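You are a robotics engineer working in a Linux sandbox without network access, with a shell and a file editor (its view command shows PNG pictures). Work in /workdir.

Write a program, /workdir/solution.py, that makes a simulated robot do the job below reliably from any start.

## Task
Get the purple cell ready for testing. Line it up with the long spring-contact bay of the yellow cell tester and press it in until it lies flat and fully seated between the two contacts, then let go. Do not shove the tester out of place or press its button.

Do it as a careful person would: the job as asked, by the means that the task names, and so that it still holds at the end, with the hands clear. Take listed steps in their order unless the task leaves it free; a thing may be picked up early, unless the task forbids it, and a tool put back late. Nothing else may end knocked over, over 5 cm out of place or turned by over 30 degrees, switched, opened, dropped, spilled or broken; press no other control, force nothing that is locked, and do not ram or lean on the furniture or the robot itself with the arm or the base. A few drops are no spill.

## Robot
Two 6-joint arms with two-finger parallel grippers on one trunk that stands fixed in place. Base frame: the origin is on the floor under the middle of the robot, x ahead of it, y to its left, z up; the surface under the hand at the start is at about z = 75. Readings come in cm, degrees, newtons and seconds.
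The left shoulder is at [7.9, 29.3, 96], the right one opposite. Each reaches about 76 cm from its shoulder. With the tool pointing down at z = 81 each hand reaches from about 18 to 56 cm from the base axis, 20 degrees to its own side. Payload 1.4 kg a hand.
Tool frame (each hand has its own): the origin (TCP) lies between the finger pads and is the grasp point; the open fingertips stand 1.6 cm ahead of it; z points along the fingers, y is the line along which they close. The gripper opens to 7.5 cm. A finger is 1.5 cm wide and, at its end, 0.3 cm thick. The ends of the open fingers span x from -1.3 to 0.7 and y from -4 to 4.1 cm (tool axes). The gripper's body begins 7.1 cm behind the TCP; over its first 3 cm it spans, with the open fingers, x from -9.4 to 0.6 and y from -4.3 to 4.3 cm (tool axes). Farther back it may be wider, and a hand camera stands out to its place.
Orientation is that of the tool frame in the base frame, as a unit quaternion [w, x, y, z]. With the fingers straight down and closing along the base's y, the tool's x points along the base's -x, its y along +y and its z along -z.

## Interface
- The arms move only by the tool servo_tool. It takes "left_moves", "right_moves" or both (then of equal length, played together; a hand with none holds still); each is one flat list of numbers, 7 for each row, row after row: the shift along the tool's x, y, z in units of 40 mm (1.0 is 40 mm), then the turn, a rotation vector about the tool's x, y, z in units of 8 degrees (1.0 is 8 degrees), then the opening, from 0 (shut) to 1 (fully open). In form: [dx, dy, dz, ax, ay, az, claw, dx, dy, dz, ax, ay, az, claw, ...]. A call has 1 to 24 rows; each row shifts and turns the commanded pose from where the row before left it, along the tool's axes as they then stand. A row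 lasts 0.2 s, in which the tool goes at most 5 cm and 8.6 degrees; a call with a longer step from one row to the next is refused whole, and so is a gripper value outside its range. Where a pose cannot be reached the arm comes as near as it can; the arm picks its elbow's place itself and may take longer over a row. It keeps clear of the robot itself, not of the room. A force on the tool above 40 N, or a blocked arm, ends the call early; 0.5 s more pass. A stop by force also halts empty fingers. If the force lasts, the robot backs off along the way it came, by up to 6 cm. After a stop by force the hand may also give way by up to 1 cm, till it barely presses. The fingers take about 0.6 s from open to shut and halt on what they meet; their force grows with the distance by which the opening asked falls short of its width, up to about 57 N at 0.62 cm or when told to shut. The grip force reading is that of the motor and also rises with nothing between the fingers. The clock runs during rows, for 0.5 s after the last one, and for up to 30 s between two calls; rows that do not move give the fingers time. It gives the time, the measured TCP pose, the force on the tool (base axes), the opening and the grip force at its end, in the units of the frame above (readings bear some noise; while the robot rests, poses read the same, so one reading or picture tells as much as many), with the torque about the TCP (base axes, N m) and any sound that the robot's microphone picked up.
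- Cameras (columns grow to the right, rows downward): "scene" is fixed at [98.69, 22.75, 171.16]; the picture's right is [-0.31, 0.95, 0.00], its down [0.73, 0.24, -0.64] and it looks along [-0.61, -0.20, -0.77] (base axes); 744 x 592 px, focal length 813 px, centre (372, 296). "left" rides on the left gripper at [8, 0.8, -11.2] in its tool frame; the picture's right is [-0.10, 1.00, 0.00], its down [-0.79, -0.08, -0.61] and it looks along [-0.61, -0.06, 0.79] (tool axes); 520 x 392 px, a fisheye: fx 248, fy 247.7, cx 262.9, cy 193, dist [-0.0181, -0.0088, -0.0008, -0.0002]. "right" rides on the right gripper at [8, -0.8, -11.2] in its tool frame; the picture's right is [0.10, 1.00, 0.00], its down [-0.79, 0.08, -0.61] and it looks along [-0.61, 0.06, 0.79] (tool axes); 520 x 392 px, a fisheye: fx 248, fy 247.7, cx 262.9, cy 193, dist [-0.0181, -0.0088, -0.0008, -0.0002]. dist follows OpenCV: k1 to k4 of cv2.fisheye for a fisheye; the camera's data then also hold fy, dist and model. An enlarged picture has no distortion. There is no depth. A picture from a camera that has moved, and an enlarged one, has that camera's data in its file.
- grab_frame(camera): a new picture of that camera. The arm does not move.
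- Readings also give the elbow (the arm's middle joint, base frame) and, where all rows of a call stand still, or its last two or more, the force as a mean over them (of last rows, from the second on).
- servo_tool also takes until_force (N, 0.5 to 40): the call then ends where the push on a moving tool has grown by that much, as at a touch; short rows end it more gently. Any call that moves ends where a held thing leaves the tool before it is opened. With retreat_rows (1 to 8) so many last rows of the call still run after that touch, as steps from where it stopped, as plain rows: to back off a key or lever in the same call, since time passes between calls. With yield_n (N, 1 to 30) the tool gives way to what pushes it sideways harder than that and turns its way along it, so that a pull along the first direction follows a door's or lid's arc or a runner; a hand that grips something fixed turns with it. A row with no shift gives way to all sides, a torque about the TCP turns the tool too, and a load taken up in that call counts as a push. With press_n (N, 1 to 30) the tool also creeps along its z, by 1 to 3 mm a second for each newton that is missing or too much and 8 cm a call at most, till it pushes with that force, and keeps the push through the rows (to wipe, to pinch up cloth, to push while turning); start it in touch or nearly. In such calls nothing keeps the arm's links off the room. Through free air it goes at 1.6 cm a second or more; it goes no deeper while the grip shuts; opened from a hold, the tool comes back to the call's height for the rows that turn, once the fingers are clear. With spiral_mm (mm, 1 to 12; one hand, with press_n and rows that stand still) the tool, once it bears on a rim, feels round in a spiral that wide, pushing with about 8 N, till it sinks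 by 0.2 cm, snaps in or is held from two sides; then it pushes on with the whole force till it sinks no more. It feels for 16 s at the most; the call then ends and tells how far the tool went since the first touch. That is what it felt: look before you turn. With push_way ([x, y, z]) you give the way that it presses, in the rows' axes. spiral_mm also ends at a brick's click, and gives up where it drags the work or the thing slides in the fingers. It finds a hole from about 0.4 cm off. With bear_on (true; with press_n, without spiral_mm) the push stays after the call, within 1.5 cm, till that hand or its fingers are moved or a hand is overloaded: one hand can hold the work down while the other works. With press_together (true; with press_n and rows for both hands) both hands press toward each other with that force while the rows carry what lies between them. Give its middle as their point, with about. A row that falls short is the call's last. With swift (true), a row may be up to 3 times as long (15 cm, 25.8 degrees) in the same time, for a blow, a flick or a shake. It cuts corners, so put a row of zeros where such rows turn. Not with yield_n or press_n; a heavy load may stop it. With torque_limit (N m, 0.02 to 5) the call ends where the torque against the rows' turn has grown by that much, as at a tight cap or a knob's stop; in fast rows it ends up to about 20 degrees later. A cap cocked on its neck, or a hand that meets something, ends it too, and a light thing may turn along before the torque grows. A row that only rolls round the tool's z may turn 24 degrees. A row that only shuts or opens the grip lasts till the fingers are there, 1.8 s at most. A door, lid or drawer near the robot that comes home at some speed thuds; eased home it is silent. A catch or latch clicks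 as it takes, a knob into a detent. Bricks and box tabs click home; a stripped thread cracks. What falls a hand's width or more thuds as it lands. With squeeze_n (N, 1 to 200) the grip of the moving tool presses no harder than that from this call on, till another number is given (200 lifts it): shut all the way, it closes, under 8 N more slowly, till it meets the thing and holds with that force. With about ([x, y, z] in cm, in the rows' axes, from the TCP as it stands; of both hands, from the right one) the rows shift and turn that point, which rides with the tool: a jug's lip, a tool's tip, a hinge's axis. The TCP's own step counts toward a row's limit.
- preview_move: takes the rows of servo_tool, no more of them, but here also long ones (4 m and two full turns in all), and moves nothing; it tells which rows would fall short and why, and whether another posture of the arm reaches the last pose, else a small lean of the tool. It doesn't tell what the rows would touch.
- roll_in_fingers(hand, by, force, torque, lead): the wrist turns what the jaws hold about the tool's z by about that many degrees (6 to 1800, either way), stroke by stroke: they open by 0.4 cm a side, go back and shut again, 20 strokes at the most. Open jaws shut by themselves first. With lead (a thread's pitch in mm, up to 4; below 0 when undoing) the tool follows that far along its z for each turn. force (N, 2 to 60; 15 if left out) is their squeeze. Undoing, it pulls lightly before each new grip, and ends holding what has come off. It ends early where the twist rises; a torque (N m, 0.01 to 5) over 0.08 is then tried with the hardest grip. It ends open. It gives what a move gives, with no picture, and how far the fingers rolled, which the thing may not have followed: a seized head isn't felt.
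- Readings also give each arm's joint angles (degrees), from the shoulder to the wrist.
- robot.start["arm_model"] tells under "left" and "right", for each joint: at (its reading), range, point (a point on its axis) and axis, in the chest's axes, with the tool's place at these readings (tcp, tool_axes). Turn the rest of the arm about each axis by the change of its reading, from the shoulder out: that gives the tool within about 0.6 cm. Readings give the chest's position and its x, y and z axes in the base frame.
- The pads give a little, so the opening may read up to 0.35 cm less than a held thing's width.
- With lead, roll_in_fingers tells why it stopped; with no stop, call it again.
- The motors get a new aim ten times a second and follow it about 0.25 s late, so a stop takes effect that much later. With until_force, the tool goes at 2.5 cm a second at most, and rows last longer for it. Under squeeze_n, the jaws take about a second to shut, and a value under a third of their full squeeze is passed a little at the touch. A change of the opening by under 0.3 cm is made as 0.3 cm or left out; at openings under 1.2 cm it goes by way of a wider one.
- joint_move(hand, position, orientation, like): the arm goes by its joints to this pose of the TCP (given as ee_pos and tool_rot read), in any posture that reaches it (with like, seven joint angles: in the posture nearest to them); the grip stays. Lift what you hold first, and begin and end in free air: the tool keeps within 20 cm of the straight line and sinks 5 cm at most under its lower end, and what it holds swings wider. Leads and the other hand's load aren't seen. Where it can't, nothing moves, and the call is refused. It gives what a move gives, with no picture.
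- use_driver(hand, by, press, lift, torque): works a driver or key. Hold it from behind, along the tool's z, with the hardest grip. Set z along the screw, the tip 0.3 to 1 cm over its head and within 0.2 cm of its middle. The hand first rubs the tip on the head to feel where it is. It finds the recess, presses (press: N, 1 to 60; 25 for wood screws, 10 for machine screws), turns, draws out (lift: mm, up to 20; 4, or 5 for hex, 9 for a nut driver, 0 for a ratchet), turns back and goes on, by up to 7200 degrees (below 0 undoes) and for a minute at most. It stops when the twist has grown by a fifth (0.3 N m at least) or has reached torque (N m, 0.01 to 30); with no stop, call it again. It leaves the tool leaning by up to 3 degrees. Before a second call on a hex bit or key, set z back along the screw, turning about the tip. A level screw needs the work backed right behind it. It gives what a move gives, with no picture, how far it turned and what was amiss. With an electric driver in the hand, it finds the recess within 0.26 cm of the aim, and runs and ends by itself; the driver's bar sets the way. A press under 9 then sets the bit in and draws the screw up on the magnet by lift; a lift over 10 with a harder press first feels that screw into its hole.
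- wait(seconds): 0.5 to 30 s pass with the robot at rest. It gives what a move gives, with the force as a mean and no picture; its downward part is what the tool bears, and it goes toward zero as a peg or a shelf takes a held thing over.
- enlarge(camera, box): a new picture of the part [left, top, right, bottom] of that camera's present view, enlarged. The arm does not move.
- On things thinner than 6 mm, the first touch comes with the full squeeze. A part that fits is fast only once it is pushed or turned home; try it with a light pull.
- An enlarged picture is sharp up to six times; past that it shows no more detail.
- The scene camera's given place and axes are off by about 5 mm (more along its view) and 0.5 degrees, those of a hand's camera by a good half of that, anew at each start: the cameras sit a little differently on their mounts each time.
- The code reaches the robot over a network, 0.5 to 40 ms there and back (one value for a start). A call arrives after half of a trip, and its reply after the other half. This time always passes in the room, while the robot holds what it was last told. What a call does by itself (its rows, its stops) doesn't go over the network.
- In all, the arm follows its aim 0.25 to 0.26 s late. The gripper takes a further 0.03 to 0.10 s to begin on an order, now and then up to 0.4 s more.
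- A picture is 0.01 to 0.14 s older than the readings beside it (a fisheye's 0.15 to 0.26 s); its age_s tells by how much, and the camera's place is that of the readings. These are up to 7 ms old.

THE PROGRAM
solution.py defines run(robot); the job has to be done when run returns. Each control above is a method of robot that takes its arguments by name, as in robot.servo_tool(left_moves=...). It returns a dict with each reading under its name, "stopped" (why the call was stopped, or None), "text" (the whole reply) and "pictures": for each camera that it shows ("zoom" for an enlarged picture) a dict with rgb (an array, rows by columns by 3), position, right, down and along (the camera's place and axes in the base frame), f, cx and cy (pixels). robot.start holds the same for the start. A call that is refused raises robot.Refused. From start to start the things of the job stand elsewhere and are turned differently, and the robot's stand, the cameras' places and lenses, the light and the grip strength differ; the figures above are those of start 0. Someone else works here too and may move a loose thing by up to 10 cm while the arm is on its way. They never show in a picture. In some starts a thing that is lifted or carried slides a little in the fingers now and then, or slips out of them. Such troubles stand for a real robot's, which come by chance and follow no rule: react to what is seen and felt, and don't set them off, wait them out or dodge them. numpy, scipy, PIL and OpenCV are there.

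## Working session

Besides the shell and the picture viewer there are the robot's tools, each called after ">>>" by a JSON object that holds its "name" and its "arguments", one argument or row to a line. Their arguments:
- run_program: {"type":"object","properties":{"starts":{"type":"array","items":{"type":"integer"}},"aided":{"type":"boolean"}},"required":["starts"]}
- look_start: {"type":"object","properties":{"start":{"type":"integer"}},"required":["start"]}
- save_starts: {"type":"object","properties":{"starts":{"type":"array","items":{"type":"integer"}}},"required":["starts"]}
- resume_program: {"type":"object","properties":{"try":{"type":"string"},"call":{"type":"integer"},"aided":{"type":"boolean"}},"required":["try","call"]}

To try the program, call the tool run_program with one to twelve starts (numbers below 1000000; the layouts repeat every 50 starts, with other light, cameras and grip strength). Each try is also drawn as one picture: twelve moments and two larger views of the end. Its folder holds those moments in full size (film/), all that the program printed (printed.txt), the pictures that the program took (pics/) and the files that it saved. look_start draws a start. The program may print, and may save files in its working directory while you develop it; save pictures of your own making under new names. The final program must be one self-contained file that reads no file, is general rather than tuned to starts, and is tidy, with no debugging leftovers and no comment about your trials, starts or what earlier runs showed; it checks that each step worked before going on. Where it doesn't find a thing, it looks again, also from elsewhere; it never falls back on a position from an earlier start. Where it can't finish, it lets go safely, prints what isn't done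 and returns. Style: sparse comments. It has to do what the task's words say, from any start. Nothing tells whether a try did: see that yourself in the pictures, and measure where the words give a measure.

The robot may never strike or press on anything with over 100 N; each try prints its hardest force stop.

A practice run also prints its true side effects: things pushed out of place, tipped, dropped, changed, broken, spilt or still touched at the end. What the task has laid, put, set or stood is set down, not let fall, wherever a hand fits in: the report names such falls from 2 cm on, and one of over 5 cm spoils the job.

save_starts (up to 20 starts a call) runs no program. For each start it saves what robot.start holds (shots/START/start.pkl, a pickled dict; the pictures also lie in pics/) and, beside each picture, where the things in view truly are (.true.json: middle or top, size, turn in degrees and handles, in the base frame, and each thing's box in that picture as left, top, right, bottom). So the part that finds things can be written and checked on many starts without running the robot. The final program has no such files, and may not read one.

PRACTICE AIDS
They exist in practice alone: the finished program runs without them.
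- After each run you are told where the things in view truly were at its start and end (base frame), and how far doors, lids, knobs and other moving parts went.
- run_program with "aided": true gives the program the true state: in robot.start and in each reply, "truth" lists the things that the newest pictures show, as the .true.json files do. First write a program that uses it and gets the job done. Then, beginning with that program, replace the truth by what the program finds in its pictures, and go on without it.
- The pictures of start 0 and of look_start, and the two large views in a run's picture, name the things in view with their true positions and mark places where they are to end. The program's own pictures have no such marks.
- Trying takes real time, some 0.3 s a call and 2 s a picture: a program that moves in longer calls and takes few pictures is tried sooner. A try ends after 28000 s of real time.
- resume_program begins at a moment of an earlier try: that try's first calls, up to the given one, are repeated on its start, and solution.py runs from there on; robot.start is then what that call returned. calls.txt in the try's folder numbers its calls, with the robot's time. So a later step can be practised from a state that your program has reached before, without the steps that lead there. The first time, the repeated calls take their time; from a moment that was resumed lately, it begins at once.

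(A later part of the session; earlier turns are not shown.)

```bash
cd /workdir && cat src/c_arm.py src/d_hand.py && cat exp_lib.py && cat util.py && cat body.py; ls runs
```

```text
# ---------------------------------------------------------------- the arms

class Chain:
    """Kinematics of one arm."""

    def __init__(self, start, name):
        model = start["arm_model"][name]
        chest = pose(np.array(start["chest axes"]).T, start["chest position"])
        self.used = [i for i, axis in enumerate(model["axis"]) if np.linalg.norm(axis) > 0.5]
        self.home = np.radians(model["at"])[self.used]
        self.limits = np.radians(model["range"])[self.used]
        self.points = apply(chest, model["point"])[self.used]
        self.axes = unit(np.array(model["axis"])[self.used] @ chest[:3, :3].T)
        self.tool = chest @ pose(Rotation.from_matrix(np.array(model["tool_axes"]).T).as_matrix(), model["tcp"])

    def forward(self, q):
        """The tool's pose, the Jacobian and a point on each joint."""
        T, points, axes = np.eye(4), [], []
        for point, axis, angle in zip(self.points, self.axes, q - self.home):
            points.append(apply(T, point))
            axes.append(T[:3, :3] @ axis)
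            R = turn(axis * angle)
            T = T @ pose(R, point - R @ point)
        T, points, axes = T @ self.tool, np.array(points), np.array(axes)
        return T, np.vstack([np.cross(axes, T[:3, 3] - points).T, axes.T]), points

    def solve(self, target, q):
        weights = np.array([1, 1, 1, 20, 20, 20])
        for _ in range(40):
            T, J, _ = self.forward(q)
            miss, J = weights * gap(T, target), weights[:, None] * J
            if np.linalg.norm(miss) < 0.005:
                return q
            step = np.linalg.solve(J.T @ J + 0.3 * np.eye(6), J.T @ miss)
            q = np.clip(q + step * min(1, 0.5 / np.abs(step).max()), *self.limits.T)
        return None


class Hand:
    """One arm with its gripper and camera. aim is the commanded pose, which the soft arm trails."""

    STIFFNESS = np.array([80, 80, 80, 10, 10, 10]) * 100.0
    STICTION = np.radians([0.17, 0.7, 0.3, 0.25, 0.35, 0.45])

    def __init__(self, robot, name):
        self.robot, self.name = robot, name
        self.chain = Chain(robot.start, name)
        self.reading = robot.start
        self.aim, self.opening = self.tool, 7.5
        self.heard = []

    @property
    def tool(self):
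        w, x, y, z = self.reading[self.name + "_tool_rot"]
        return pose(Rotation.from_quat([x, y, z, w]).as_matrix(), self.reading[self.name + "_ee_pos"])

    @property
    def joints(self):
        return np.radians(self.reading[self.name + "_joint angles"])[self.chain.used]

    def send(self, poses, rest=0, **options):
        claw, rows = float(np.clip(self.opening / 7.5, 0, 1)), []
        for T in poses:
            g, R = gap(self.aim, T), self.aim[:3, :3]
            rows.append([*(g[:3] @ R / 4), *(np.degrees(g[3:] @ R) / 8), claw])
            self.aim = T
        rows += [[0, 0, 0, 0, 0, 0, claw]] * rest
        for i in range(0, len(rows), 24):
            moves = {self.name + "_moves": [float(v) for row in rows[i:i + 24] for v in row]}
            self.reading = self.robot.servo_tool(**moves, **options)
            self.heard.append(str(self.reading.get("heard", "")))

    def line(self, A, B, step):
        g = gap(A, B)
        count = int(np.ceil(max(np.linalg.norm(g[:3]) / step, np.degrees(np.linalg.norm(g[3:])) / 7, 1e-3)))
        return [moved(A, g * (i + 1) / count) for i in range(count)]

    def jump(self, T):
        x, y, z, w = Rotation.from_matrix(T[:3, :3]).as_quat()
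        self.reading = self.robot.joint_move(hand=self.name, position=[float(v) for v in T[:3, 3]],
                                             orientation=[float(w), float(x), float(y), float(z)])
        self.aim = T

    def lead(self):
        """How far each joint's aim is ahead of the joint."""
        return np.linalg.solve(self.chain.forward(self.joints)[1], gap(self.tool, self.aim))

    def aim_for(self, offsets):
        q = self.joints
        return moved(self.tool, gap(self.chain.forward(q)[0], self.chain.forward(q + offsets)[0]))

    def jacobian(self, point):
        T, J, _ = self.chain.forward(self.joints)
        return np.vstack([J[:3] + np.cross(J[3:].T, T[:3, :3] @ point).T, J[3:]])

    def nudge(self, point, shift, twist=np.zeros(3), step=0.4):
        """A small move of a point of the tool, with the joints' stiction taken up beforehand.

        The tool is left free to roll about its x axis, so that few joints have to move.
        """
        R = self.tool[:3, :3]
        weights = np.zeros((6, 6))
        weights[:3, :3], weights[3:, 3:] = np.eye(3), np.diag([0.5, 5, 5]) @ R.T
        J = weights @ self.jacobian(point)
        change = np.linalg.solve(J.T @ J + np.diag([1, 1, 12, 1, 1, 0.3]), J.T @ weights @ np.r_[shift, twist])
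        lead, way = self.lead(), np.sign(change)
        share = np.clip(np.abs(change) * np.linalg.norm(J, axis=0) / 0.03 - 0.5, 0, 1)
        lead = share * way * np.clip(way * lead, self.STICTION, 2.2 * self.STICTION)
        first, last = self.aim_for(lead), self.aim_for(lead + change)
        poses = self.line(first, last, step)
        self.send(poses if len(poses) == 1 else self.line(self.aim, first, 3) + poses, rest=1)


import pickle
np.set_printoptions(precision=2,suppress=True,linewidth=220)
LOG=[]
class Bot:
    def __init__(s,robot):
        s.r=robot; s.o=robot.start; s.cmd={h:s.tool(h) for h in('left','right')}; s.claw={h:s.o[h+'_opening']/7.5 for h in s.cmd}
        s.pic=robot.start['pictures']; s.truth=s.o.get('truth')
        s.mount={h:inverse(s.cmd[h])@camera_pose(s.pic[h]) for h in s.cmd if h in s.pic}
    def tool(s,h='left'):
        q=s.o[h+'_tool_rot']; return pose(Rotation.from_quat([*q[1:],q[0]]).as_matrix(),s.o[h+'_ee_pos'])
    def go(s,T,claw=None,h='left',step=2.,rest=0,n=None,**k):
        A=s.cmd[h]; g=gap(A,T); s.claw[h]=min(1,s.claw[h] if claw is None else claw)
        n=n or max(1,int(np.ceil(max(np.linalg.norm(g[:3])/step,np.degrees(np.linalg.norm(g[3:]))/7))))
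        rows=[]
        for i in range(n):
            R=moved(A,g*i/n)[:3,:3]; rows+=[*(R.T@g[:3]/n/4),*(np.degrees(R.T@g[3:])/n/8),s.claw[h]]
        rows+=[0,0,0,0,0,0,s.claw[h]]*rest
        rows=[float(x) for x in rows]
        for i in range(0,len(rows),168):
            s.o=s.r.servo_tool(**{h+'_moves':rows[i:i+168]},**k)
        s.cmd[h]=T; s.truth=s.o.get('truth')
        LOG.append(dict(h=h,cmd=T,T=s.tool(h),o={k:v for k,v in s.o.items() if k not in('pictures','truth')},k=k))
        pickle.dump(LOG,open('log.pkl','wb'))
        if s.o['stopped']: print('STOP',s.o['stopped'])
    def zoom(s,c,pts):
        place=camera_pose(s.pic[c]) if c=='scene' else s.tool(c)@s.mount[c]
        px=raw_pixels(s.pic[c],apply(inverse(place),pts)); H,W=s.pic[c]['rgb'].shape[:2]
        lo=np.clip(px.min(0),0,[W-20,H-20]); hi=np.clip(px.max(0),lo+20,[W,H])
        o=s.r.enlarge(camera=c,box=[int(x) for x in(*lo,*hi)]); s.truth=o.get('truth')
        return View(o['pictures']['zoom'])
    def ball(s,c,P,r):
        place=camera_pose(s.pic[c]) if c=='scene' else s.tool(c)@s.mount[c]
        d=unit(P-place[:3,3]); a=unit(np.cross(place[:3,1],d)); b=np.cross(d,a)
        return s.zoom(c,P+r*np.array([a,-a,b,-b]))
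    def tcell(s):
        c=[t for t in s.truth if t['name']=='lithium cell' and t['centre'][1]>-17]
        return [(t['centre'],t['yaw'],t['tilt']) for t in c]
    def rep(s,tag,h='left'):
        g=gap(s.cmd[h],s.tool(h)); o=s.o
        print(tag,'pos',s.tool(h)[:3,3],'lag',g[:3],np.degrees(g[3:]),'F',o.get(h+'_mean force',o[h+'_ft_force']),'op',o[h+'_opening'],o[h+'_grip_force'])
def held(b,v,h='left'):
    Tm=inverse(b.tool(h))@v.place
    P=blobs(is_purple(v.smooth),25); patch=np.vstack([p for p in P if len(p)>300])
    r,sh=fit_cell(v,patch,Rod([-.2,0,1],[1,0,0]).seen_from(inverse(Tm)),lambda r:np.array([r.seen_from(Tm).middle[1]/1,r.seen_from(Tm).axis[1]/.1]))
    return r,sh,r.seen_from(Tm)
def see_tester(v,Tb):
    g=match_tester(v,inverse(v.place)@Tb,range(-9,10,3),(.94,1,1.06)); return fit_tester(v,g,5)
def pick(b,phi_flip=False):
    for dz in(5,2.2):
      for it in range(1):
        v=b.ball('scene',np.array([40,-5,75.]),18) if dz==5 else None
        if v:
            cell=lying_cells(v,v.place,75.7)[0][1]
            t=b.tcell()[0]; plus=np.array([np.cos(np.radians(t[1])),np.sin(np.radians(t[1])),0]); cell=cell.toward(plus if phi_flip else -plus)
        R=facing(cell.axis); b.go(pose(R,cell.middle+dz*UP-R@[-.2,0,1]),.45,rest=1); b.rep('over')
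        v=b.ball('left',cell.middle,5.5 if dz==5 else 4)
        patch,rod=lying_cells(v,v.place,75.7)[0]
        r,sh=fit_cell(v,patch,rod.seen_from(inverse(v.place)),lambda r:np.array([(r.seen_from(v.place).middle[2]-75.7)/3,r.seen_from(v.place).axis[2]/.1]))
        cell=r.seen_from(v.place).toward(cell.axis); print('cell',cell.middle,cell.axis,sh,b.tcell())
    R=facing(cell.axis); lag=gap(b.cmd['left'],b.tool())[:3]*[1,1,0]
    G=pose(R,cell.middle-R@[-.2,0,1]-lag)
    for dz in(1,.5,.2,0,-.2,-.4,-.6,-.8,-1.0,-1.2):
        b.go(shifted(G,dz*UP),rest=2); b.rep(f'down {dz}')
    b.ball('left',cell.middle,4)
    for dz in(-.6,-.3,0,.2):
        b.go(shifted(G,dz*UP),rest=2); b.rep(f'up {dz}')
    b.go(b.cmd['left'],0,rest=4,squeeze_n=25); b.rep('shut')
    v=b.ball('left',cell.middle,4); r,sh,rt=held(b,v); print('held',rt.middle,rt.axis,sh,b.tcell())
    b.go(shifted(G,3.5*UP),step=1,rest=1); b.rep('lift')
    v=b.ball('left',apply(b.tool(),[0,0,1]),3.5); r,sh,rt=held(b,v); print('held',rt.middle,rt.axis,sh,b.tcell())
    return rt
import json,cv2,numpy as np
from kin import *
def load(f):
    p=json.load(open(f.replace('.png','.json'))); p={k:(np.array(v) if isinstance(v,list) else v) for k,v in p.items()}
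    p['rgb']=cv2.imread(f)[...,::-1].copy(); return p
def tcam(p,bay,yaw=45):
    Rt=rotvec([0,0,np.radians(yaw)]); o=np.array([bay[0],bay[1],75.])
    Rc=np.array([p['right'],p['down'],p['along']]); Rc=Rot.from_matrix(Rc).as_matrix()
    return Rc@Rt, Rc@(o-p['position'])
def ortho(p,R,t,z,xr=(-4.5,4.5),yr=(-2,7.5),s=100,plane='z'):
    X,Y=np.meshgrid(np.arange(xr[0],xr[1],1/s),np.arange(yr[1],yr[0],-1/s)); Z=np.full_like(X,z)
    P={'z':(X,Y,Z),'y':(X,Z,Y),'x':(Z,X,Y)}[plane]
    C=np.stack(P,-1)@R.T+t
    im=cv2.remap(p['rgb'],(p['cx']+p['f']*C[...,0]/C[...,2]-.5).astype('f4'),(p['cy']+p['f']*C[...,1]/C[...,2]-.5).astype('f4'),cv2.INTER_CUBIC)[...,::-1].copy()
    for x in np.arange(np.ceil(xr[0]*2)/2,xr[1],.5):
        for y in np.arange(np.ceil(yr[0]*2)/2,yr[1],.5):
            c=(int(round((x-xr[0])*s)),int(round((yr[1]-y)*s))); cv2.circle(im,c,2 if x%1==0 and y%1==0 else 1,(255,0,255),-1)
    for x in np.arange(np.ceil(xr[0]),xr[1]): cv2.putText(im,str(int(x)),(int((x-xr[0])*s)-4,12),0,.4,(255,255,0))
    for y in np.arange(np.ceil(yr[0]),yr[1]): cv2.putText(im,str(int(y)),(2,int((yr[1]-y)*s)+4),0,.4,(255,255,0))
    return im
def run(robot):
    np.set_printoptions(precision=2,suppress=True,linewidth=220)
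    L,Rr=Hand(robot,'left'),Hand(robot,'right')
    print(robot.preview_move(left_moves=[0,0,0,0,0,0,1])['text'])
    Rr.jump(pose(facing([-1,0]),[27,-35,98])); print(Rr.reading['text'])
    P=np.array([-.3,0,1.2]); Rt=turn(UP*np.pi/4)
    for axis,roll,xy in(([1,1],-10,[52.4,4.2]),([1,1],-22,[59.5,4.2]),([-1,-1],30,[59.5,4.2]),([-1,-1],0,[45.3,4.2])):
        T0=pose(facing(axis,roll),[*xy,86]); L.opening=1.5
        L.jump(shifted(T0,3*UP)); print('jump',gap(L.tool,L.aim)[:3],np.degrees(L.lead()),np.degrees(L.joints),L.reading['t'])
        L.send(L.line(L.aim,T0,1),rest=1); print('down',np.degrees(L.lead()))
        def err(goal): return goal-apply(L.tool,P)
        def go(goal,tag):
            g=gap(L.tool,T0)[3:]; x=L.tool[:3,0]; g=g-x*(g@x)
            L.nudge(P,err(goal),g); print(tag,-err(goal)@Rt,np.degrees(gap(T0,L.tool)[3:]@Rt),'lead',np.degrees(L.lead()),L.reading['left_ft_force']@Rt)
        goal=apply(T0,P)+Rt@[.3,-.3,-.5]
        for i in range(5): go(goal,'settle')
        for i in range(5):
            goal=goal-.25*UP; go(goal,'  sink')
        for i in range(2):
            goal=goal+.8*UP; go(goal,'  rise')
002_start1
004_start3
004_start4
005_start4
006_start10
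007_start0
008_start0
009_start4
010_start4
```

View /workdir/start0/pics/000_scene.png

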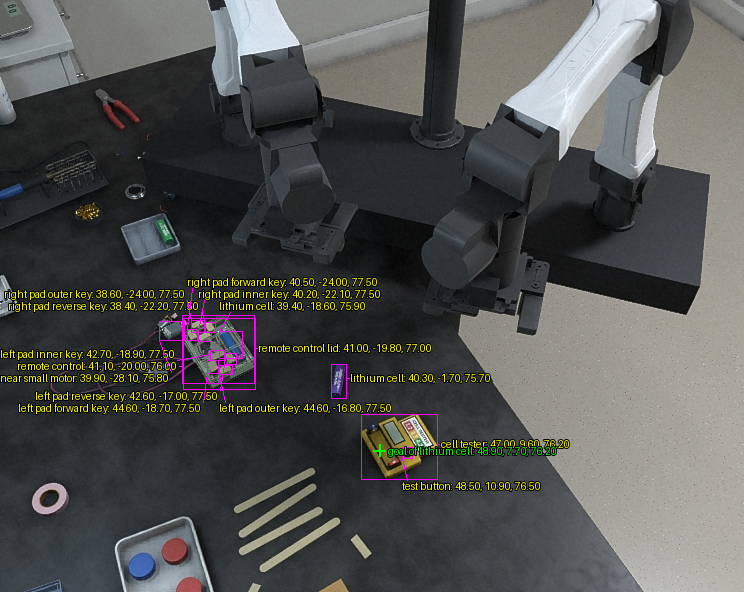

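```bash
cd /workdir && ls runs/008_start0 runs/008_start0/pics runs/007_start0/pics; cat runs/007_start0/printed.txt | head -80; cat runs/008_start0/printed.txt; cat mont.py; ls shots/3 shots/3/pics; cat shots/3/pics/000_scene.true.json | head -60
```

```text
runs/007_start0/pics:
000_left.json
000_left.png
000_right.json
000_right.png
000_scene.json
000_scene.png
002_zoom.json
002_zoom.png
005_zoom.json
005_zoom.png
007_zoom.json
007_zoom.png
020_zoom.json
020_zoom.png
027_zoom.json
027_zoom.png
029_zoom.json
029_zoom.png
032_zoom.json
032_zoom.png
034_zoom.json
034_zoom.png
036_zoom.json
036_zoom.png
038_zoom.json
038_zoom.png
041_zoom.json
041_zoom.png
043_zoom.json
043_zoom.png
044_zoom.json
044_zoom.png
046_zoom.json
046_zoom.png
048_zoom.json
048_zoom.png
051_zoom.json
051_zoom.png
053_zoom.json
053_zoom.png
054_zoom.json
054_zoom.png
056_zoom.json
056_zoom.png
058_zoom.json
058_zoom.png
061_zoom.json
061_zoom.png
063_zoom.json
063_zoom.png
064_zoom.json
064_zoom.png

runs/008_start0:
calls.txt
film
film.png
log.pkl
pics
printed.txt
solution.py

runs/008_start0/pics:
067_left.json
067_left.png
068_scene.json
068_scene.png
070_zoom.json
070_zoom.png
072_zoom.json
072_zoom.png
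074_zoom.json
074_zoom.png
077_zoom.json
077_zoom.png
079_zoom.json
079_zoom.png
081_zoom.json
081_zoom.png
083_zoom.json
083_zoom.png
086_zoom.json
086_zoom.png
088_zoom.json
088_zoom.png
090_zoom.json
090_zoom.png
093_zoom.json
093_zoom.png
095_zoom.json
095_zoom.png
097_zoom.json
097_zoom.png
100_zoom.json
100_zoom.png
103_zoom.json
103_zoom.png
106_zoom.json
106_zoom.png
over pos [39.67 -1.03 81.98] lag [-0.    0.26  0.28] [-0.22 -0.14 -0.16] F [-3.8, 4.3, 0.6] op 3.37 0.0
cell [40.18 -0.76 75.51] [-0.99 -0.14  0.05] 0.9276315789473685 [([40.3, -1.7, 75.7], 11.0, 0)]
over pos [40.15 -0.92 79.21] lag [ 0.17 -0.13  0.5 ] [-0.43 -0.49  0.18] F [0.3, -0.3, 1.0] op 3.37 0.1
cell [40.48 -0.58 75.5 ] [-0.99 -0.14  0.06] 1.0 [([40.3, -1.7, 75.7], 11.0, 0)]
down 1 pos [40.31 -0.5  77.98] lag [ 0.2  -0.02  0.48] [-0.42 -0.49  0.19] F [-0.32, -0.55, 2.2] op 3.37 0.1
down 0.5 pos [40.3  -0.57 77.58] lag [ 0.19 -0.09  0.58] [-0.42 -0.49  0.19] F [-0.9, 0.84, 2.03] op 3.37 0.1
down 0.2 pos [40.36 -0.54 77.36] lag [ 0.25 -0.06  0.66] [-0.42 -0.49  0.19] F [-0.16, -0.39, 2.15] op 3.37 0.0
down 0 pos [40.29 -0.57 77.06] lag [ 0.18 -0.09  0.56] [-0.32 -0.37  0.07] F [-1.92, 1.2, 2.08] op 3.37 0.0
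down -0.2 pos [40.35 -0.59 76.92] lag [ 0.24 -0.11  0.62] [-0.42 -0.49  0.07] F [-0.8, 0.82, 1.82] op 3.37 0.1
down -0.4 pos [40.41 -0.65 76.81] lag [ 0.3  -0.17  0.71] [-0.53 -0.61  0.07] F [0.46, -0.64, 1.68] op 3.37 0.0
down -0.6 pos [40.38 -0.64 76.71] lag [ 0.27 -0.16  0.81] [-0.53 -0.61  0.07] F [-0.19, -0.03, 3.22] op 3.37 0.1
down -0.8 pos [40.38 -0.64 76.7 ] lag [ 0.27 -0.16  1.  ] [-0.53 -0.61  0.07] F [-0.62, 0.58, 3.31] op 3.37 0.1
down -1.0 pos [40.37 -0.67 76.69] lag [ 0.26 -0.19  1.19] [-0.53 -0.61  0.07] F [-3.7, 2.76, 4.15] op 3.37 0.4
down -1.2 pos [40.35 -0.68 76.68] lag [ 0.24 -0.2   1.38] [-0.53 -0.61  0.07] F [-3.46, 2.97, 5.45] op 3.37 0.2
up -0.6 pos [40.38 -0.66 76.7 ] lag [ 0.27 -0.18  0.8 ] [-0.53 -0.61  0.07] F [-3.34, 2.57, 1.86] op 3.37 0.1
up -0.3 pos [40.38 -0.65 76.71] lag [ 0.27 -0.17  0.51] [-0.53 -0.61  0.07] F [-3.3, 1.91, 1.38] op 3.37 0.1
up 0 pos [40.37 -0.65 76.72] lag [ 0.26 -0.17  0.22] [-0.54 -0.5   0.07] F [-2.61, 1.51, 0.7] op 3.37 0.1
up 0.2 pos [40.28 -0.59 76.77] lag [ 0.17 -0.11  0.07] [-0.32 -0.37  0.07] F [-1.03, 0.41, 0.11] op 3.37 0.1
shut pos [40.1  -0.51 76.74] lag [-0.01 -0.03  0.04] [-0.11 -0.01 -0.04] F [-1.14, 1.12, 0.28] op 1.32 20.5
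held [-0.31  0.12  1.19] [ 1.    0.01 -0.06] 0.6447368421052632 [([40.2, -1.2, 75.7], 11.0, 35)]
lift pos [39.8  -0.19 79.08] lag [-0.31  0.29 -0.92] [ 0.74  0.86 -0.04] F [1.2, -0.6, -2.1] op 1.32 20.3
held [-0.37  0.13  1.25] [ 1.    0.01 -0.06] 0.6381578947368421 [([39.9, -0.9, 77.9], 11.0, 34)]
0 n 566 0.62 cell [-0.23 -0.49  5.35] [ 1.61 -0.64] in tool [-0.41  0.14  1.21] [ 0.41 -3.06] Tb [48.62  8.43 74.81] [([49.1, 7.2, 80.4], 47.0, 36)]
  mv pos [48.62  7.75 80.26] lag [ 0.19 -0.08  0.55] [-0.33 -0.14  0.21] F [2.79, -1.39, 0.53] op 1.32 21.1
1 n 563 0.66 cell [-0.21 -0.2   4.17] [0.78 0.21] in tool [-0.44  0.14  1.31] [ 0.42 -2.54] Tb [48.64  8.45 74.78] [([48.8, 7.4, 79.3], 46.0, 36)]
  mv pos [48.49  7.95 79.69] lag [ 0.12 -0.13  0.55] [ 0.02 -0.1   0.22] F [-1.51, 0.08, 0.87] op 1.32 20.7
2 n 560 0.6 cell [-0.29  0.04  3.73] [-0.   -1.27] in tool [-0.34  0.1   1.19] [ 0.4  -4.06] Tb [48.7   8.43 74.77] [([48.7, 7.6, 78.7], 45.0, 36)]
  mv pos [48.52  8.15 79.07] lag [-0.02 -0.04  0.08] [-0.22  0.21 -0.09] F [2.84, -1.82, 0.27] op 1.32 21.0
3 n 566 0.59 cell [0.01 0.16 3.02] [-0.13  0.84] in tool [-0.41  0.14  1.28] [ 0.28 -2.75] Tb [48.68  8.43 74.78] [([48.7, 7.8, 78.1], 45.0, 36)]
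  mv pos [48.53  8.17 79.49] lag [-0.11  0.13 -0.08] [ 0.39  0.1  -0.14] F [-5.41, 1.7, -0.3] op 1.32 20.5
4 n 563 0.65 cell [-0.02  0.18  3.43] [-0.21  0.68] in tool [-0.41  0.12  1.27] [ 0.39 -2.66] Tb [48.7   8.43 74.79] [([48.7, 7.8, 78.5], 45.0, 35)]
  mv pos [48.7   7.98 79.87] lag [-0.05  0.1   0.13] [ 0.26 -0.51 -0.12] F [-8.1, 3.14, -0.11] op 1.32 20.6
5 n 559 0.61 cell [-0.05 -0.07  3.84] [-0.07 -0.03] in tool [-0.38  0.15  1.24] [ 0.43 -3.09] Tb [48.66  8.44 74.8 ] [([48.9, 7.7, 78.9], 45.0, 36)]
  mv pos [48.7   7.98 79.85] lag [0.02 0.07 0.35] [ 0.34 -0.44 -0.19] F [-5.33, 1.87, 0.96] op 1.32 20.7
6 n 559 0.61 cell [-0.05 -0.06  3.83] [-0.07 -0.12] in tool [-0.38  0.15  1.25] [ 0.44 -3.21] Tb [48.66  8.44 74.78] [([48.9, 7.7, 78.9], 45.0, 36)]
  mv pos [48.86  7.9  79.43] lag [ 0.26 -0.05  0.45] [ 0.02 -0.69 -0.26] F [0.04, 0.0, 1.77] op 1.32 20.8
7 n 553 0.63 cell [ 0.05 -0.28  3.42] [-0.07  0.35] in tool [-0.42  0.1   1.25] [ 0.47 -2.83] Tb [48.7   8.44 74.78] [([49.1, 7.6, 78.5], 45.0, 36)]
  mv pos [48.44  8.05 78.72] lag [ 0.13 -0.03  0.15] [ 0.34 -0.55 -0.24] F [2.11, -1.21, 0.57] op 1.32 21.1
8 n 586 0.5 cell [-0.06  0.17  2.7 ] [ 0.61 -0.14] in tool [-0.41  0.14  1.25] [ 0.38 -3.1 ] Tb [48.65  8.35 74.78] [([48.7, 7.8, 77.7], 45.0, 36)]
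  mv pos [48.39  8.   78.74] lag [-0.02  0.05  0.17] [ 0.31 -0.19  0.27] F [-7.01, 3.04, 0.21] op 1.32 20.9
9 n 579 0.51 cell [-0.06  0.2   2.71] [ 0.75 -0.2 ] in tool [-0.43  0.13  1.23] [ 0.39 -2.97] Tb [48.65  8.28 74.8 ] [([48.6, 7.8, 77.8], 45.0, 36)]
  mv pos [48.46  7.97 78.46] lag [0.05 0.02 0.29] [ 0.24 -0.34  0.27] F [-5.51, 2.1, 1.27] op 1.32 20.6
10 n 611 0.45 cell [-0.04  0.12  2.47] [ 0.99 -0.48] in tool [-0.38  0.13  1.21] [ 0.46 -3.33] Tb [48.62  8.27 74.79] [([48.7, 7.7, 77.5], 45.0, 36)]
  mv pos [48.53  7.95 78.4 ] lag [0.12 0.   0.63] [ 0.13 -0.38  0.27] F [-3.77, 1.56, 2.27] op 1.32 21.0
11 n 603 0.45 cell [-0.01  0.04  2.4 ] [ 0.99 -0.47] in tool [-0.41  0.14  1.24] [ 0.42 -3.25] Tb [48.63  8.32 74.77] [([48.7, 7.7, 77.4], 45.0, 36)]
  mv pos [48.55  7.93 78.31] lag [ 0.14 -0.02  0.94] [ 0.03 -0.42  0.27] F [-3.06, 1.18, 2.97] op 1.32 21.1
12 n 600 0.45 cell [-0.01 -0.    2.34] [ 0.93 -0.49] in tool [-0.41  0.12  1.19] [ 0.47 -3.26] Tb [48.65  8.3  74.78] [([48.8, 7.6, 77.4], 45.0, 36)]
  mv pos [48.56  7.9  78.27] lag [ 0.15 -0.05  1.3 ] [ 0.03 -0.42  0.27] F [-0.35, 0.26, 5.19] op 1.32 20.3
13 n 603 0.45 cell [-0.   -0.02  2.29] [ 0.94 -0.36] in tool [-0.39  0.16  1.25] [ 0.48 -3.11] Tb [48.61  8.3  74.74] [([48.8, 7.6, 77.3], 45.0, 36)]
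  mv pos [48.55  7.9  78.26] lag [ 0.14 -0.05  1.69] [-0.08 -0.47  0.27] F [3.26, -1.35, 6.05] op 1.32 21.0
relax pos [48.56  7.92 78.3 ] lag [ 0.03  0.01 -1.17] [0. 0. 0.] F [-2.38, 0.86, 1.39] op 1.32 20.2
relax n 610 0.4 cell [-0.   -0.01  2.29] [ 0.9  -0.69] tip [-0.4  -0.15  1.92] [([48.8, 7.6, 77.3], 45.0, 36)]
open pos [48.72  7.83 78.33] lag [ 0.19 -0.08 -1.14] [-0.49 -0.32  0.1 ] F [-0.04, -0.47, 1.32] op 1.91 0.1
open n 620 0.38 cell [-0.01 -0.01  2.3 ] [ 0.95 -0.42] tip [-0.37 -0.38  1.97] [([48.8, 7.6, 77.3], 45.0, 36)]
up pos [48.21  8.   79.58] lag [-0.32  0.09 -2.69] [ 0.33  1.36 -0.  ] F [-0.45, -0.23, -1.95] op 1.91 0.1
up n 615 0.64 cell [-0.   -0.01  2.29] [ 1.03 -0.59] tip [-0.61  0.07  3.08] [([48.7, 7.7, 77.3], 45.0, 38)]
shut pos [48.34  7.94 79.83] lag [-0.19  0.03 -2.44] [ 0.33  1.36 -0.11] F [-0.62, 0.21, -1.3] op 0.59 0.2
shut n 602 0.3 cell [-0.05  0.03  2.28] [-0.03  0.4 ] tip [-0.54 -0.04  3.38] [([48.7, 7.7, 77.3], 44.0, 54)]
centre n 606 0.38 cell [-0.05  0.03  2.28] [0.03 0.55] tip [-0.26 -0.15  3.63] [([48.7, 7.7, 77.3], 44.0, 54)]
press pos [49.03  8.04 80.01] lag [ 0.12 -0.25 -1.24] [-0.13  0.32 -0.  ] F [-4.78, 1.67, 1.31] op 0.59 0.0
press n 604 0.24 cell [-0.13 -0.13  2.44] [-5.04 -1.91] tip [-0.03 -0.52  3.63] [([48.7, 7.7, 77.3], 44.0, 54)]
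press pos [49.11  8.02 79.74] lag [ 0.2  -0.27 -1.01] [-0.26  0.02 -0.  ] F [-2.26, 0.64, 1.64] op 0.59 0.0
press n 599 0.18 cell [ 0.02 -0.24  2.03] [-7.43  1.32] tip [ 0.02 -0.62  3.35] [([48.7, 7.7, 77.3], 44.0, 54)]
press pos [49.15  8.01 79.47] lag [ 0.24 -0.28 -0.78] [-0.36 -0.02 -0.  ] F [-0.32, -0.42, 3.22] op 0.59 0.1
press n 596 0.16 cell [-0.28 -0.22  2.65] [-8.04 -3.51] tip [ 0.03 -0.69  3.1 ] [([48.7, 7.7, 77.2], 44.0, 55)]
press pos [49.15  7.97 79.33] lag [ 0.24 -0.32 -0.42] [-0.53 -0.21 -0.  ] F [1.03, -1.4, 3.49] op 0.59 0.1
press n 595 0.18 cell [-0.37 -0.26  2.65] [-8.51 -4.5 ] tip [ 0.01 -0.71  2.96] [([48.7, 7.7, 77.1], 44.0, 52)]
press pos [49.22  7.95 79.07] lag [ 0.31 -0.34  0.02] [-0.81 -0.44 -0.  ] F [3.45, -1.48, 5.78] op 0.63 0.0
press n 611 0.59 cell [ 1.24 -0.19  0.25] [0.77 3.16] tip [ 0.06 -0.81  2.73] [([48.7, 7.7, 76.9], 44.0, 47)]
press pos [49.76  7.62 78.35] lag [ 0.85 -0.67  0.3 ] [-1.84 -1.58  0.14] F [1.44, -1.37, 6.69] op 0.59 0.1
press n 583 0.34 cell [-0.07 -0.08  1.91] [ 0.61 -0.8 ] tip [ 0.07 -1.11  2.72] [([48.7, 7.7, 76.9], 45.0, 30)]
press pos [49.8   7.61 78.16] lag [ 0.89 -0.68  1.11] [-1.91 -1.73  0.14] F [-1.48, 0.31, 8.13] op 0.59 0.0
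press n 531 0.17 cell [0.05 0.08 1.54] [ 4.63 -8.38] tip [ 0.2  -1.51  1.89] [([48.7, 7.7, 76.9], 45.0, 28)]
press pos [49.81  7.62 78.12] lag [ 0.9  -0.67  2.07] [-2.16 -1.71  0.14] F [-2.52, 1.32, 11.18] op 0.63 0.1
press n 569 0.17 cell [0.01 0.06 1.65] [ 3.61 -8.91] tip [ 0.2  -1.53  1.89] [([48.7, 7.7, 76.9], 45.0, 27)]
press pos [49.78  7.51 78.09] lag [ 0.87 -0.78  3.04] [-2.5  -1.47 -0.01] F [-7.21, 3.36, 13.69] op 0.63 0.7
press n 568 0.41 cell [-0.04 -0.03  1.9 ] [ 0.84 -1.54] tip [ 0.19 -1.53  1.89] [([48.7, 7.6, 76.9], 45.0, 27)]
up pos [48.74  8.24 81.61] lag [-0.17 -0.05 -2.44] [ 0.01  1.85 -0.  ] F [2.4, -1.06, -2.12] op 0.59 0.0
end n 539 0.71 cell [-0.07 -0.03  1.96] [ 0.81 -1.  ] tip [ 0.2  -1.17  5.74] [([47.9, 8.4, 76.9], 45.0, 28)]
import sys,cv2,numpy as np
out,cols,size=sys.argv[1],int(sys.argv[2]),int(sys.argv[3]); fs=sys.argv[4:]
T=[]
for f in fs:
    im=cv2.imread(f); s=size/max(im.shape[:2]); im=cv2.resize(im,None,fx=s,fy=s,interpolation=cv2.INTER_AREA if s<1 else cv2.INTER_CUBIC)
    t=np.zeros((size,size,3),np.uint8); t[:min(size,im.shape[0]),:min(size,im.shape[1])]=im[:size,:size]
    cv2.putText(t,'/'.join(f.split('/')[-3:]).replace('pics/','')[-34:-4],(3,14),0,0.45,(0,255,0),1); T.append(t)
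while len(T)%cols: T.append(np.zeros_like(T[0]))
cv2.imwrite(out,np.vstack([np.hstack(T[i:i+cols]) for i in range(0,len(T),cols)]))
shots/3:
pics
start.pkl

shots/3/pics:
000_left.json
000_left.png
000_left.true.json
000_right.json
000_right.png
000_right.true.json
000_scene.json
000_scene.png
000_scene.true.json
{"time_s": 0.0, "things": [{"name": "lithium cell", "centre": [34.0, -10.4, 75.7], "size": [5.0, 1.4, 1.4], "yaw": -132.0, "tilt": 0, "foot_top_z": [75.0, 76.4], "box": [366, 463, 419, 497]}, {"name": "tester bay", "top": [48.9, 0.6, 76.2], "size": [5.2, 1.6], "yaw": 45.0}, {"name": "left pad reverse key", "centre": [42.6, -24.1, 77.5], "moves": "slides", "axis": [0.0, 0.0, -1.0], "now": -0.0, "shut_open": [0.0, 0.2]}, {"name": "left pad inner key", "centre": [42.7, -26.0, 77.5], "moves": "slides", "axis": [0.0, 0.0, -1.0], "now": -0.0, "shut_open": [0.0, 0.2]}, {"name": "right pad reverse key", "centre": [38.4, -29.2, 77.5], "moves": "slides", "axis": [0.0, 0.0, -1.0], "now": -0.0, "shut_open": [0.0, 0.2]}, {"name": "remote control lid", "centre": [41.0, -26.9, 77.0], "handles": [[43.6, -29.4, 77.0]], "moves": "turns", "axis": [-0.63, -0.77, 0.0], "pivot": [38.3, -24.6, 76.4], "now": -0.0, "shut_open": [0.0, 125.0], "box": [430, 582, 458, 592]}, {"name": "left pad outer key", "centre": [44.6, -23.9, 77.5], "moves": "slides", "axis": [0.0, 0.0, -1.0], "now": -0.0, "shut_open": [0.0, 0.2]}, {"name": "lithium cell", "centre": [39.4, -25.7, 75.9], "size": [5.0, 1.4, 1.4], "yaw": -129.0, "tilt": 0, "foot_top_z": [75.2, 76.6]}, {"name": "right pad inner key", "centre": [40.2, -29.2, 77.5], "moves": "slides", "axis": [0.0, 0.0, -1.0], "now": -0.0, "shut_open": [0.0, 0.2]}, {"name": "left pad forward key", "centre": [44.6, -25.8, 77.5], "moves": "slides", "axis": [0.0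, 0.0, -1.0], "now": -0.0, "shut_open": [0.0, 0.2]}, {"name": "right pad outer key", "centre": [38.6, -31.1, 77.5], "moves": "slides", "axis": [0.0, 0.0, -1.0], "now": -0.0, "shut_open": [0.0, 0.2]}, {"name": "remote control", "centre": [41.1, -27.1, 76.0], "size": [9.9, 7.4, 1.9], "yaw": -129.0, "tilt": 0, "foot_top_z": [75.0, 76.9], "box": [440, 588, 453, 592]}, {"name": "right pad forward key", "centre": [40.5, -31.0, 77.5], "moves": "slides", "axis": [0.0, 0.0, -1.0], "now": -0.0, "shut_open": [0.0, 0.2]}, {"name": "near small motor", "centre": [39.9, -35.2, 75.8], "size": [2.0, 3.8, 1.6], "yaw": 53.0, "tilt": 0, "foot_top_z": [75.0, 76.6]}, {"name": "test button", "centre": [48.5, 3.8, 76.5], "moves": "slides", "axis": [0.0, 0.0, -1.0], "now": -0.0, "shut_open": [0.0, 0.2], "box": [563, 400, 577, 412]}, {"name": "cell tester", "centre": [47.0, 2.5, 76.2], "size": [7.6, 8.2, 2.5], "yaw": 45.0, "tilt": 0, "foot_top_z": [75.0, 77.5], "box": [505, 385, 609, 457]}]}
```

```bash
cd /workdir && python mont.py pics/m.png 3 520 runs/007_start0/pics/002_zoom.png runs/007_start0/pics/005_zoom.png runs/007_start0/pics/007_zoom.png runs/007_start0/pics/029_zoom.png runs/007_start0/pics/043_zoom.png runs/008_start0/pics/106_zoom.png; ls runs/004_start3/pics runs/004_start4/pics runs/006_start10/pics runs/002_start1/pics | grep -v json | tr '\n' ' '
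```

```text
runs/002_start1/pics: 000_left.png 000_right.png 000_scene.png  runs/004_start3/pics: 000_left.png 000_right.png 000_scene.png 001_zoom.png 002_zoom.png 003_zoom.png 005_left.png 006_zoom.png  runs/004_start4/pics: 000_left.png 000_right.png 000_scene.png 001_zoom.png 002_zoom.png 003_zoom.png 005_left.png 006_zoom.png  runs/006_start10/pics: 000_left.png 000_right.png 000_scene.png 001_zoom.png 002_zoom.png 005_zoom.png 008_zoom.png 010_zoom.png 012_zoom.png 015_zoom.png 018_zoom.png 019_zoom.png 022_zoom.png 023_zoom.png 026_zoom.png 029_zoom.png 031_zoom.png 
```

View /workdir/pics/m.png

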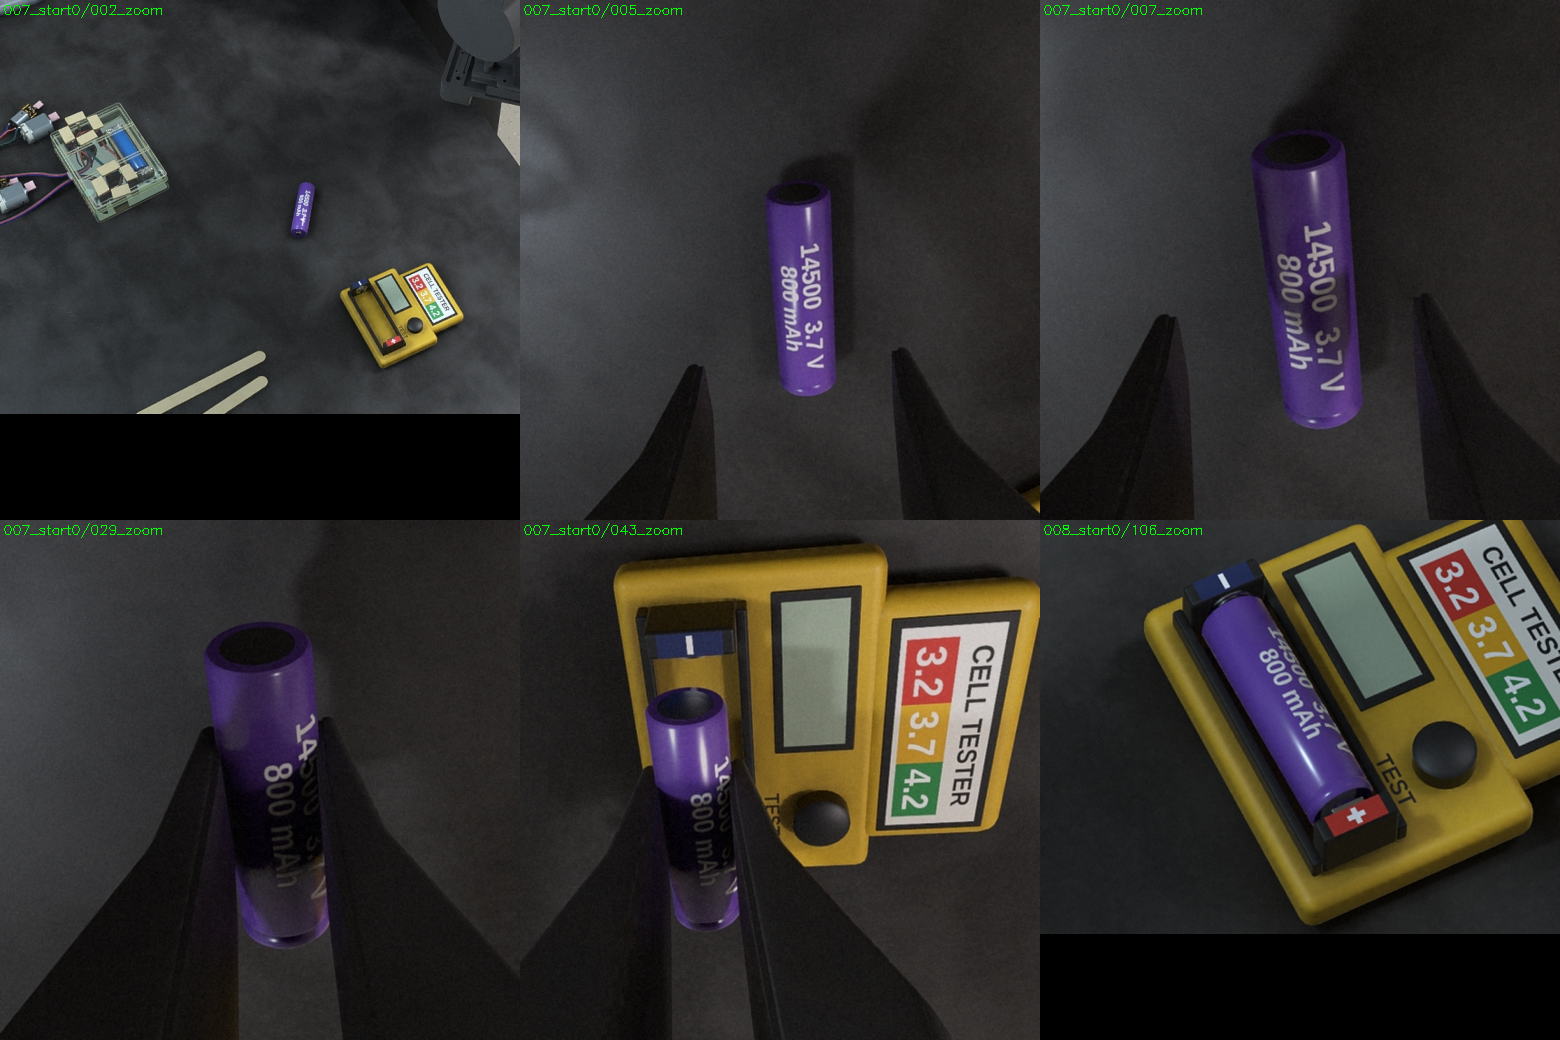

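```bash
cd /workdir && python mont.py pics/m.png 4 400 runs/004_start3/pics/00[1236]_zoom.png runs/004_start4/pics/00[1236]_zoom.png runs/006_start10/pics/0{05,08,12,22}_zoom.png
```

```text
(no output)
```

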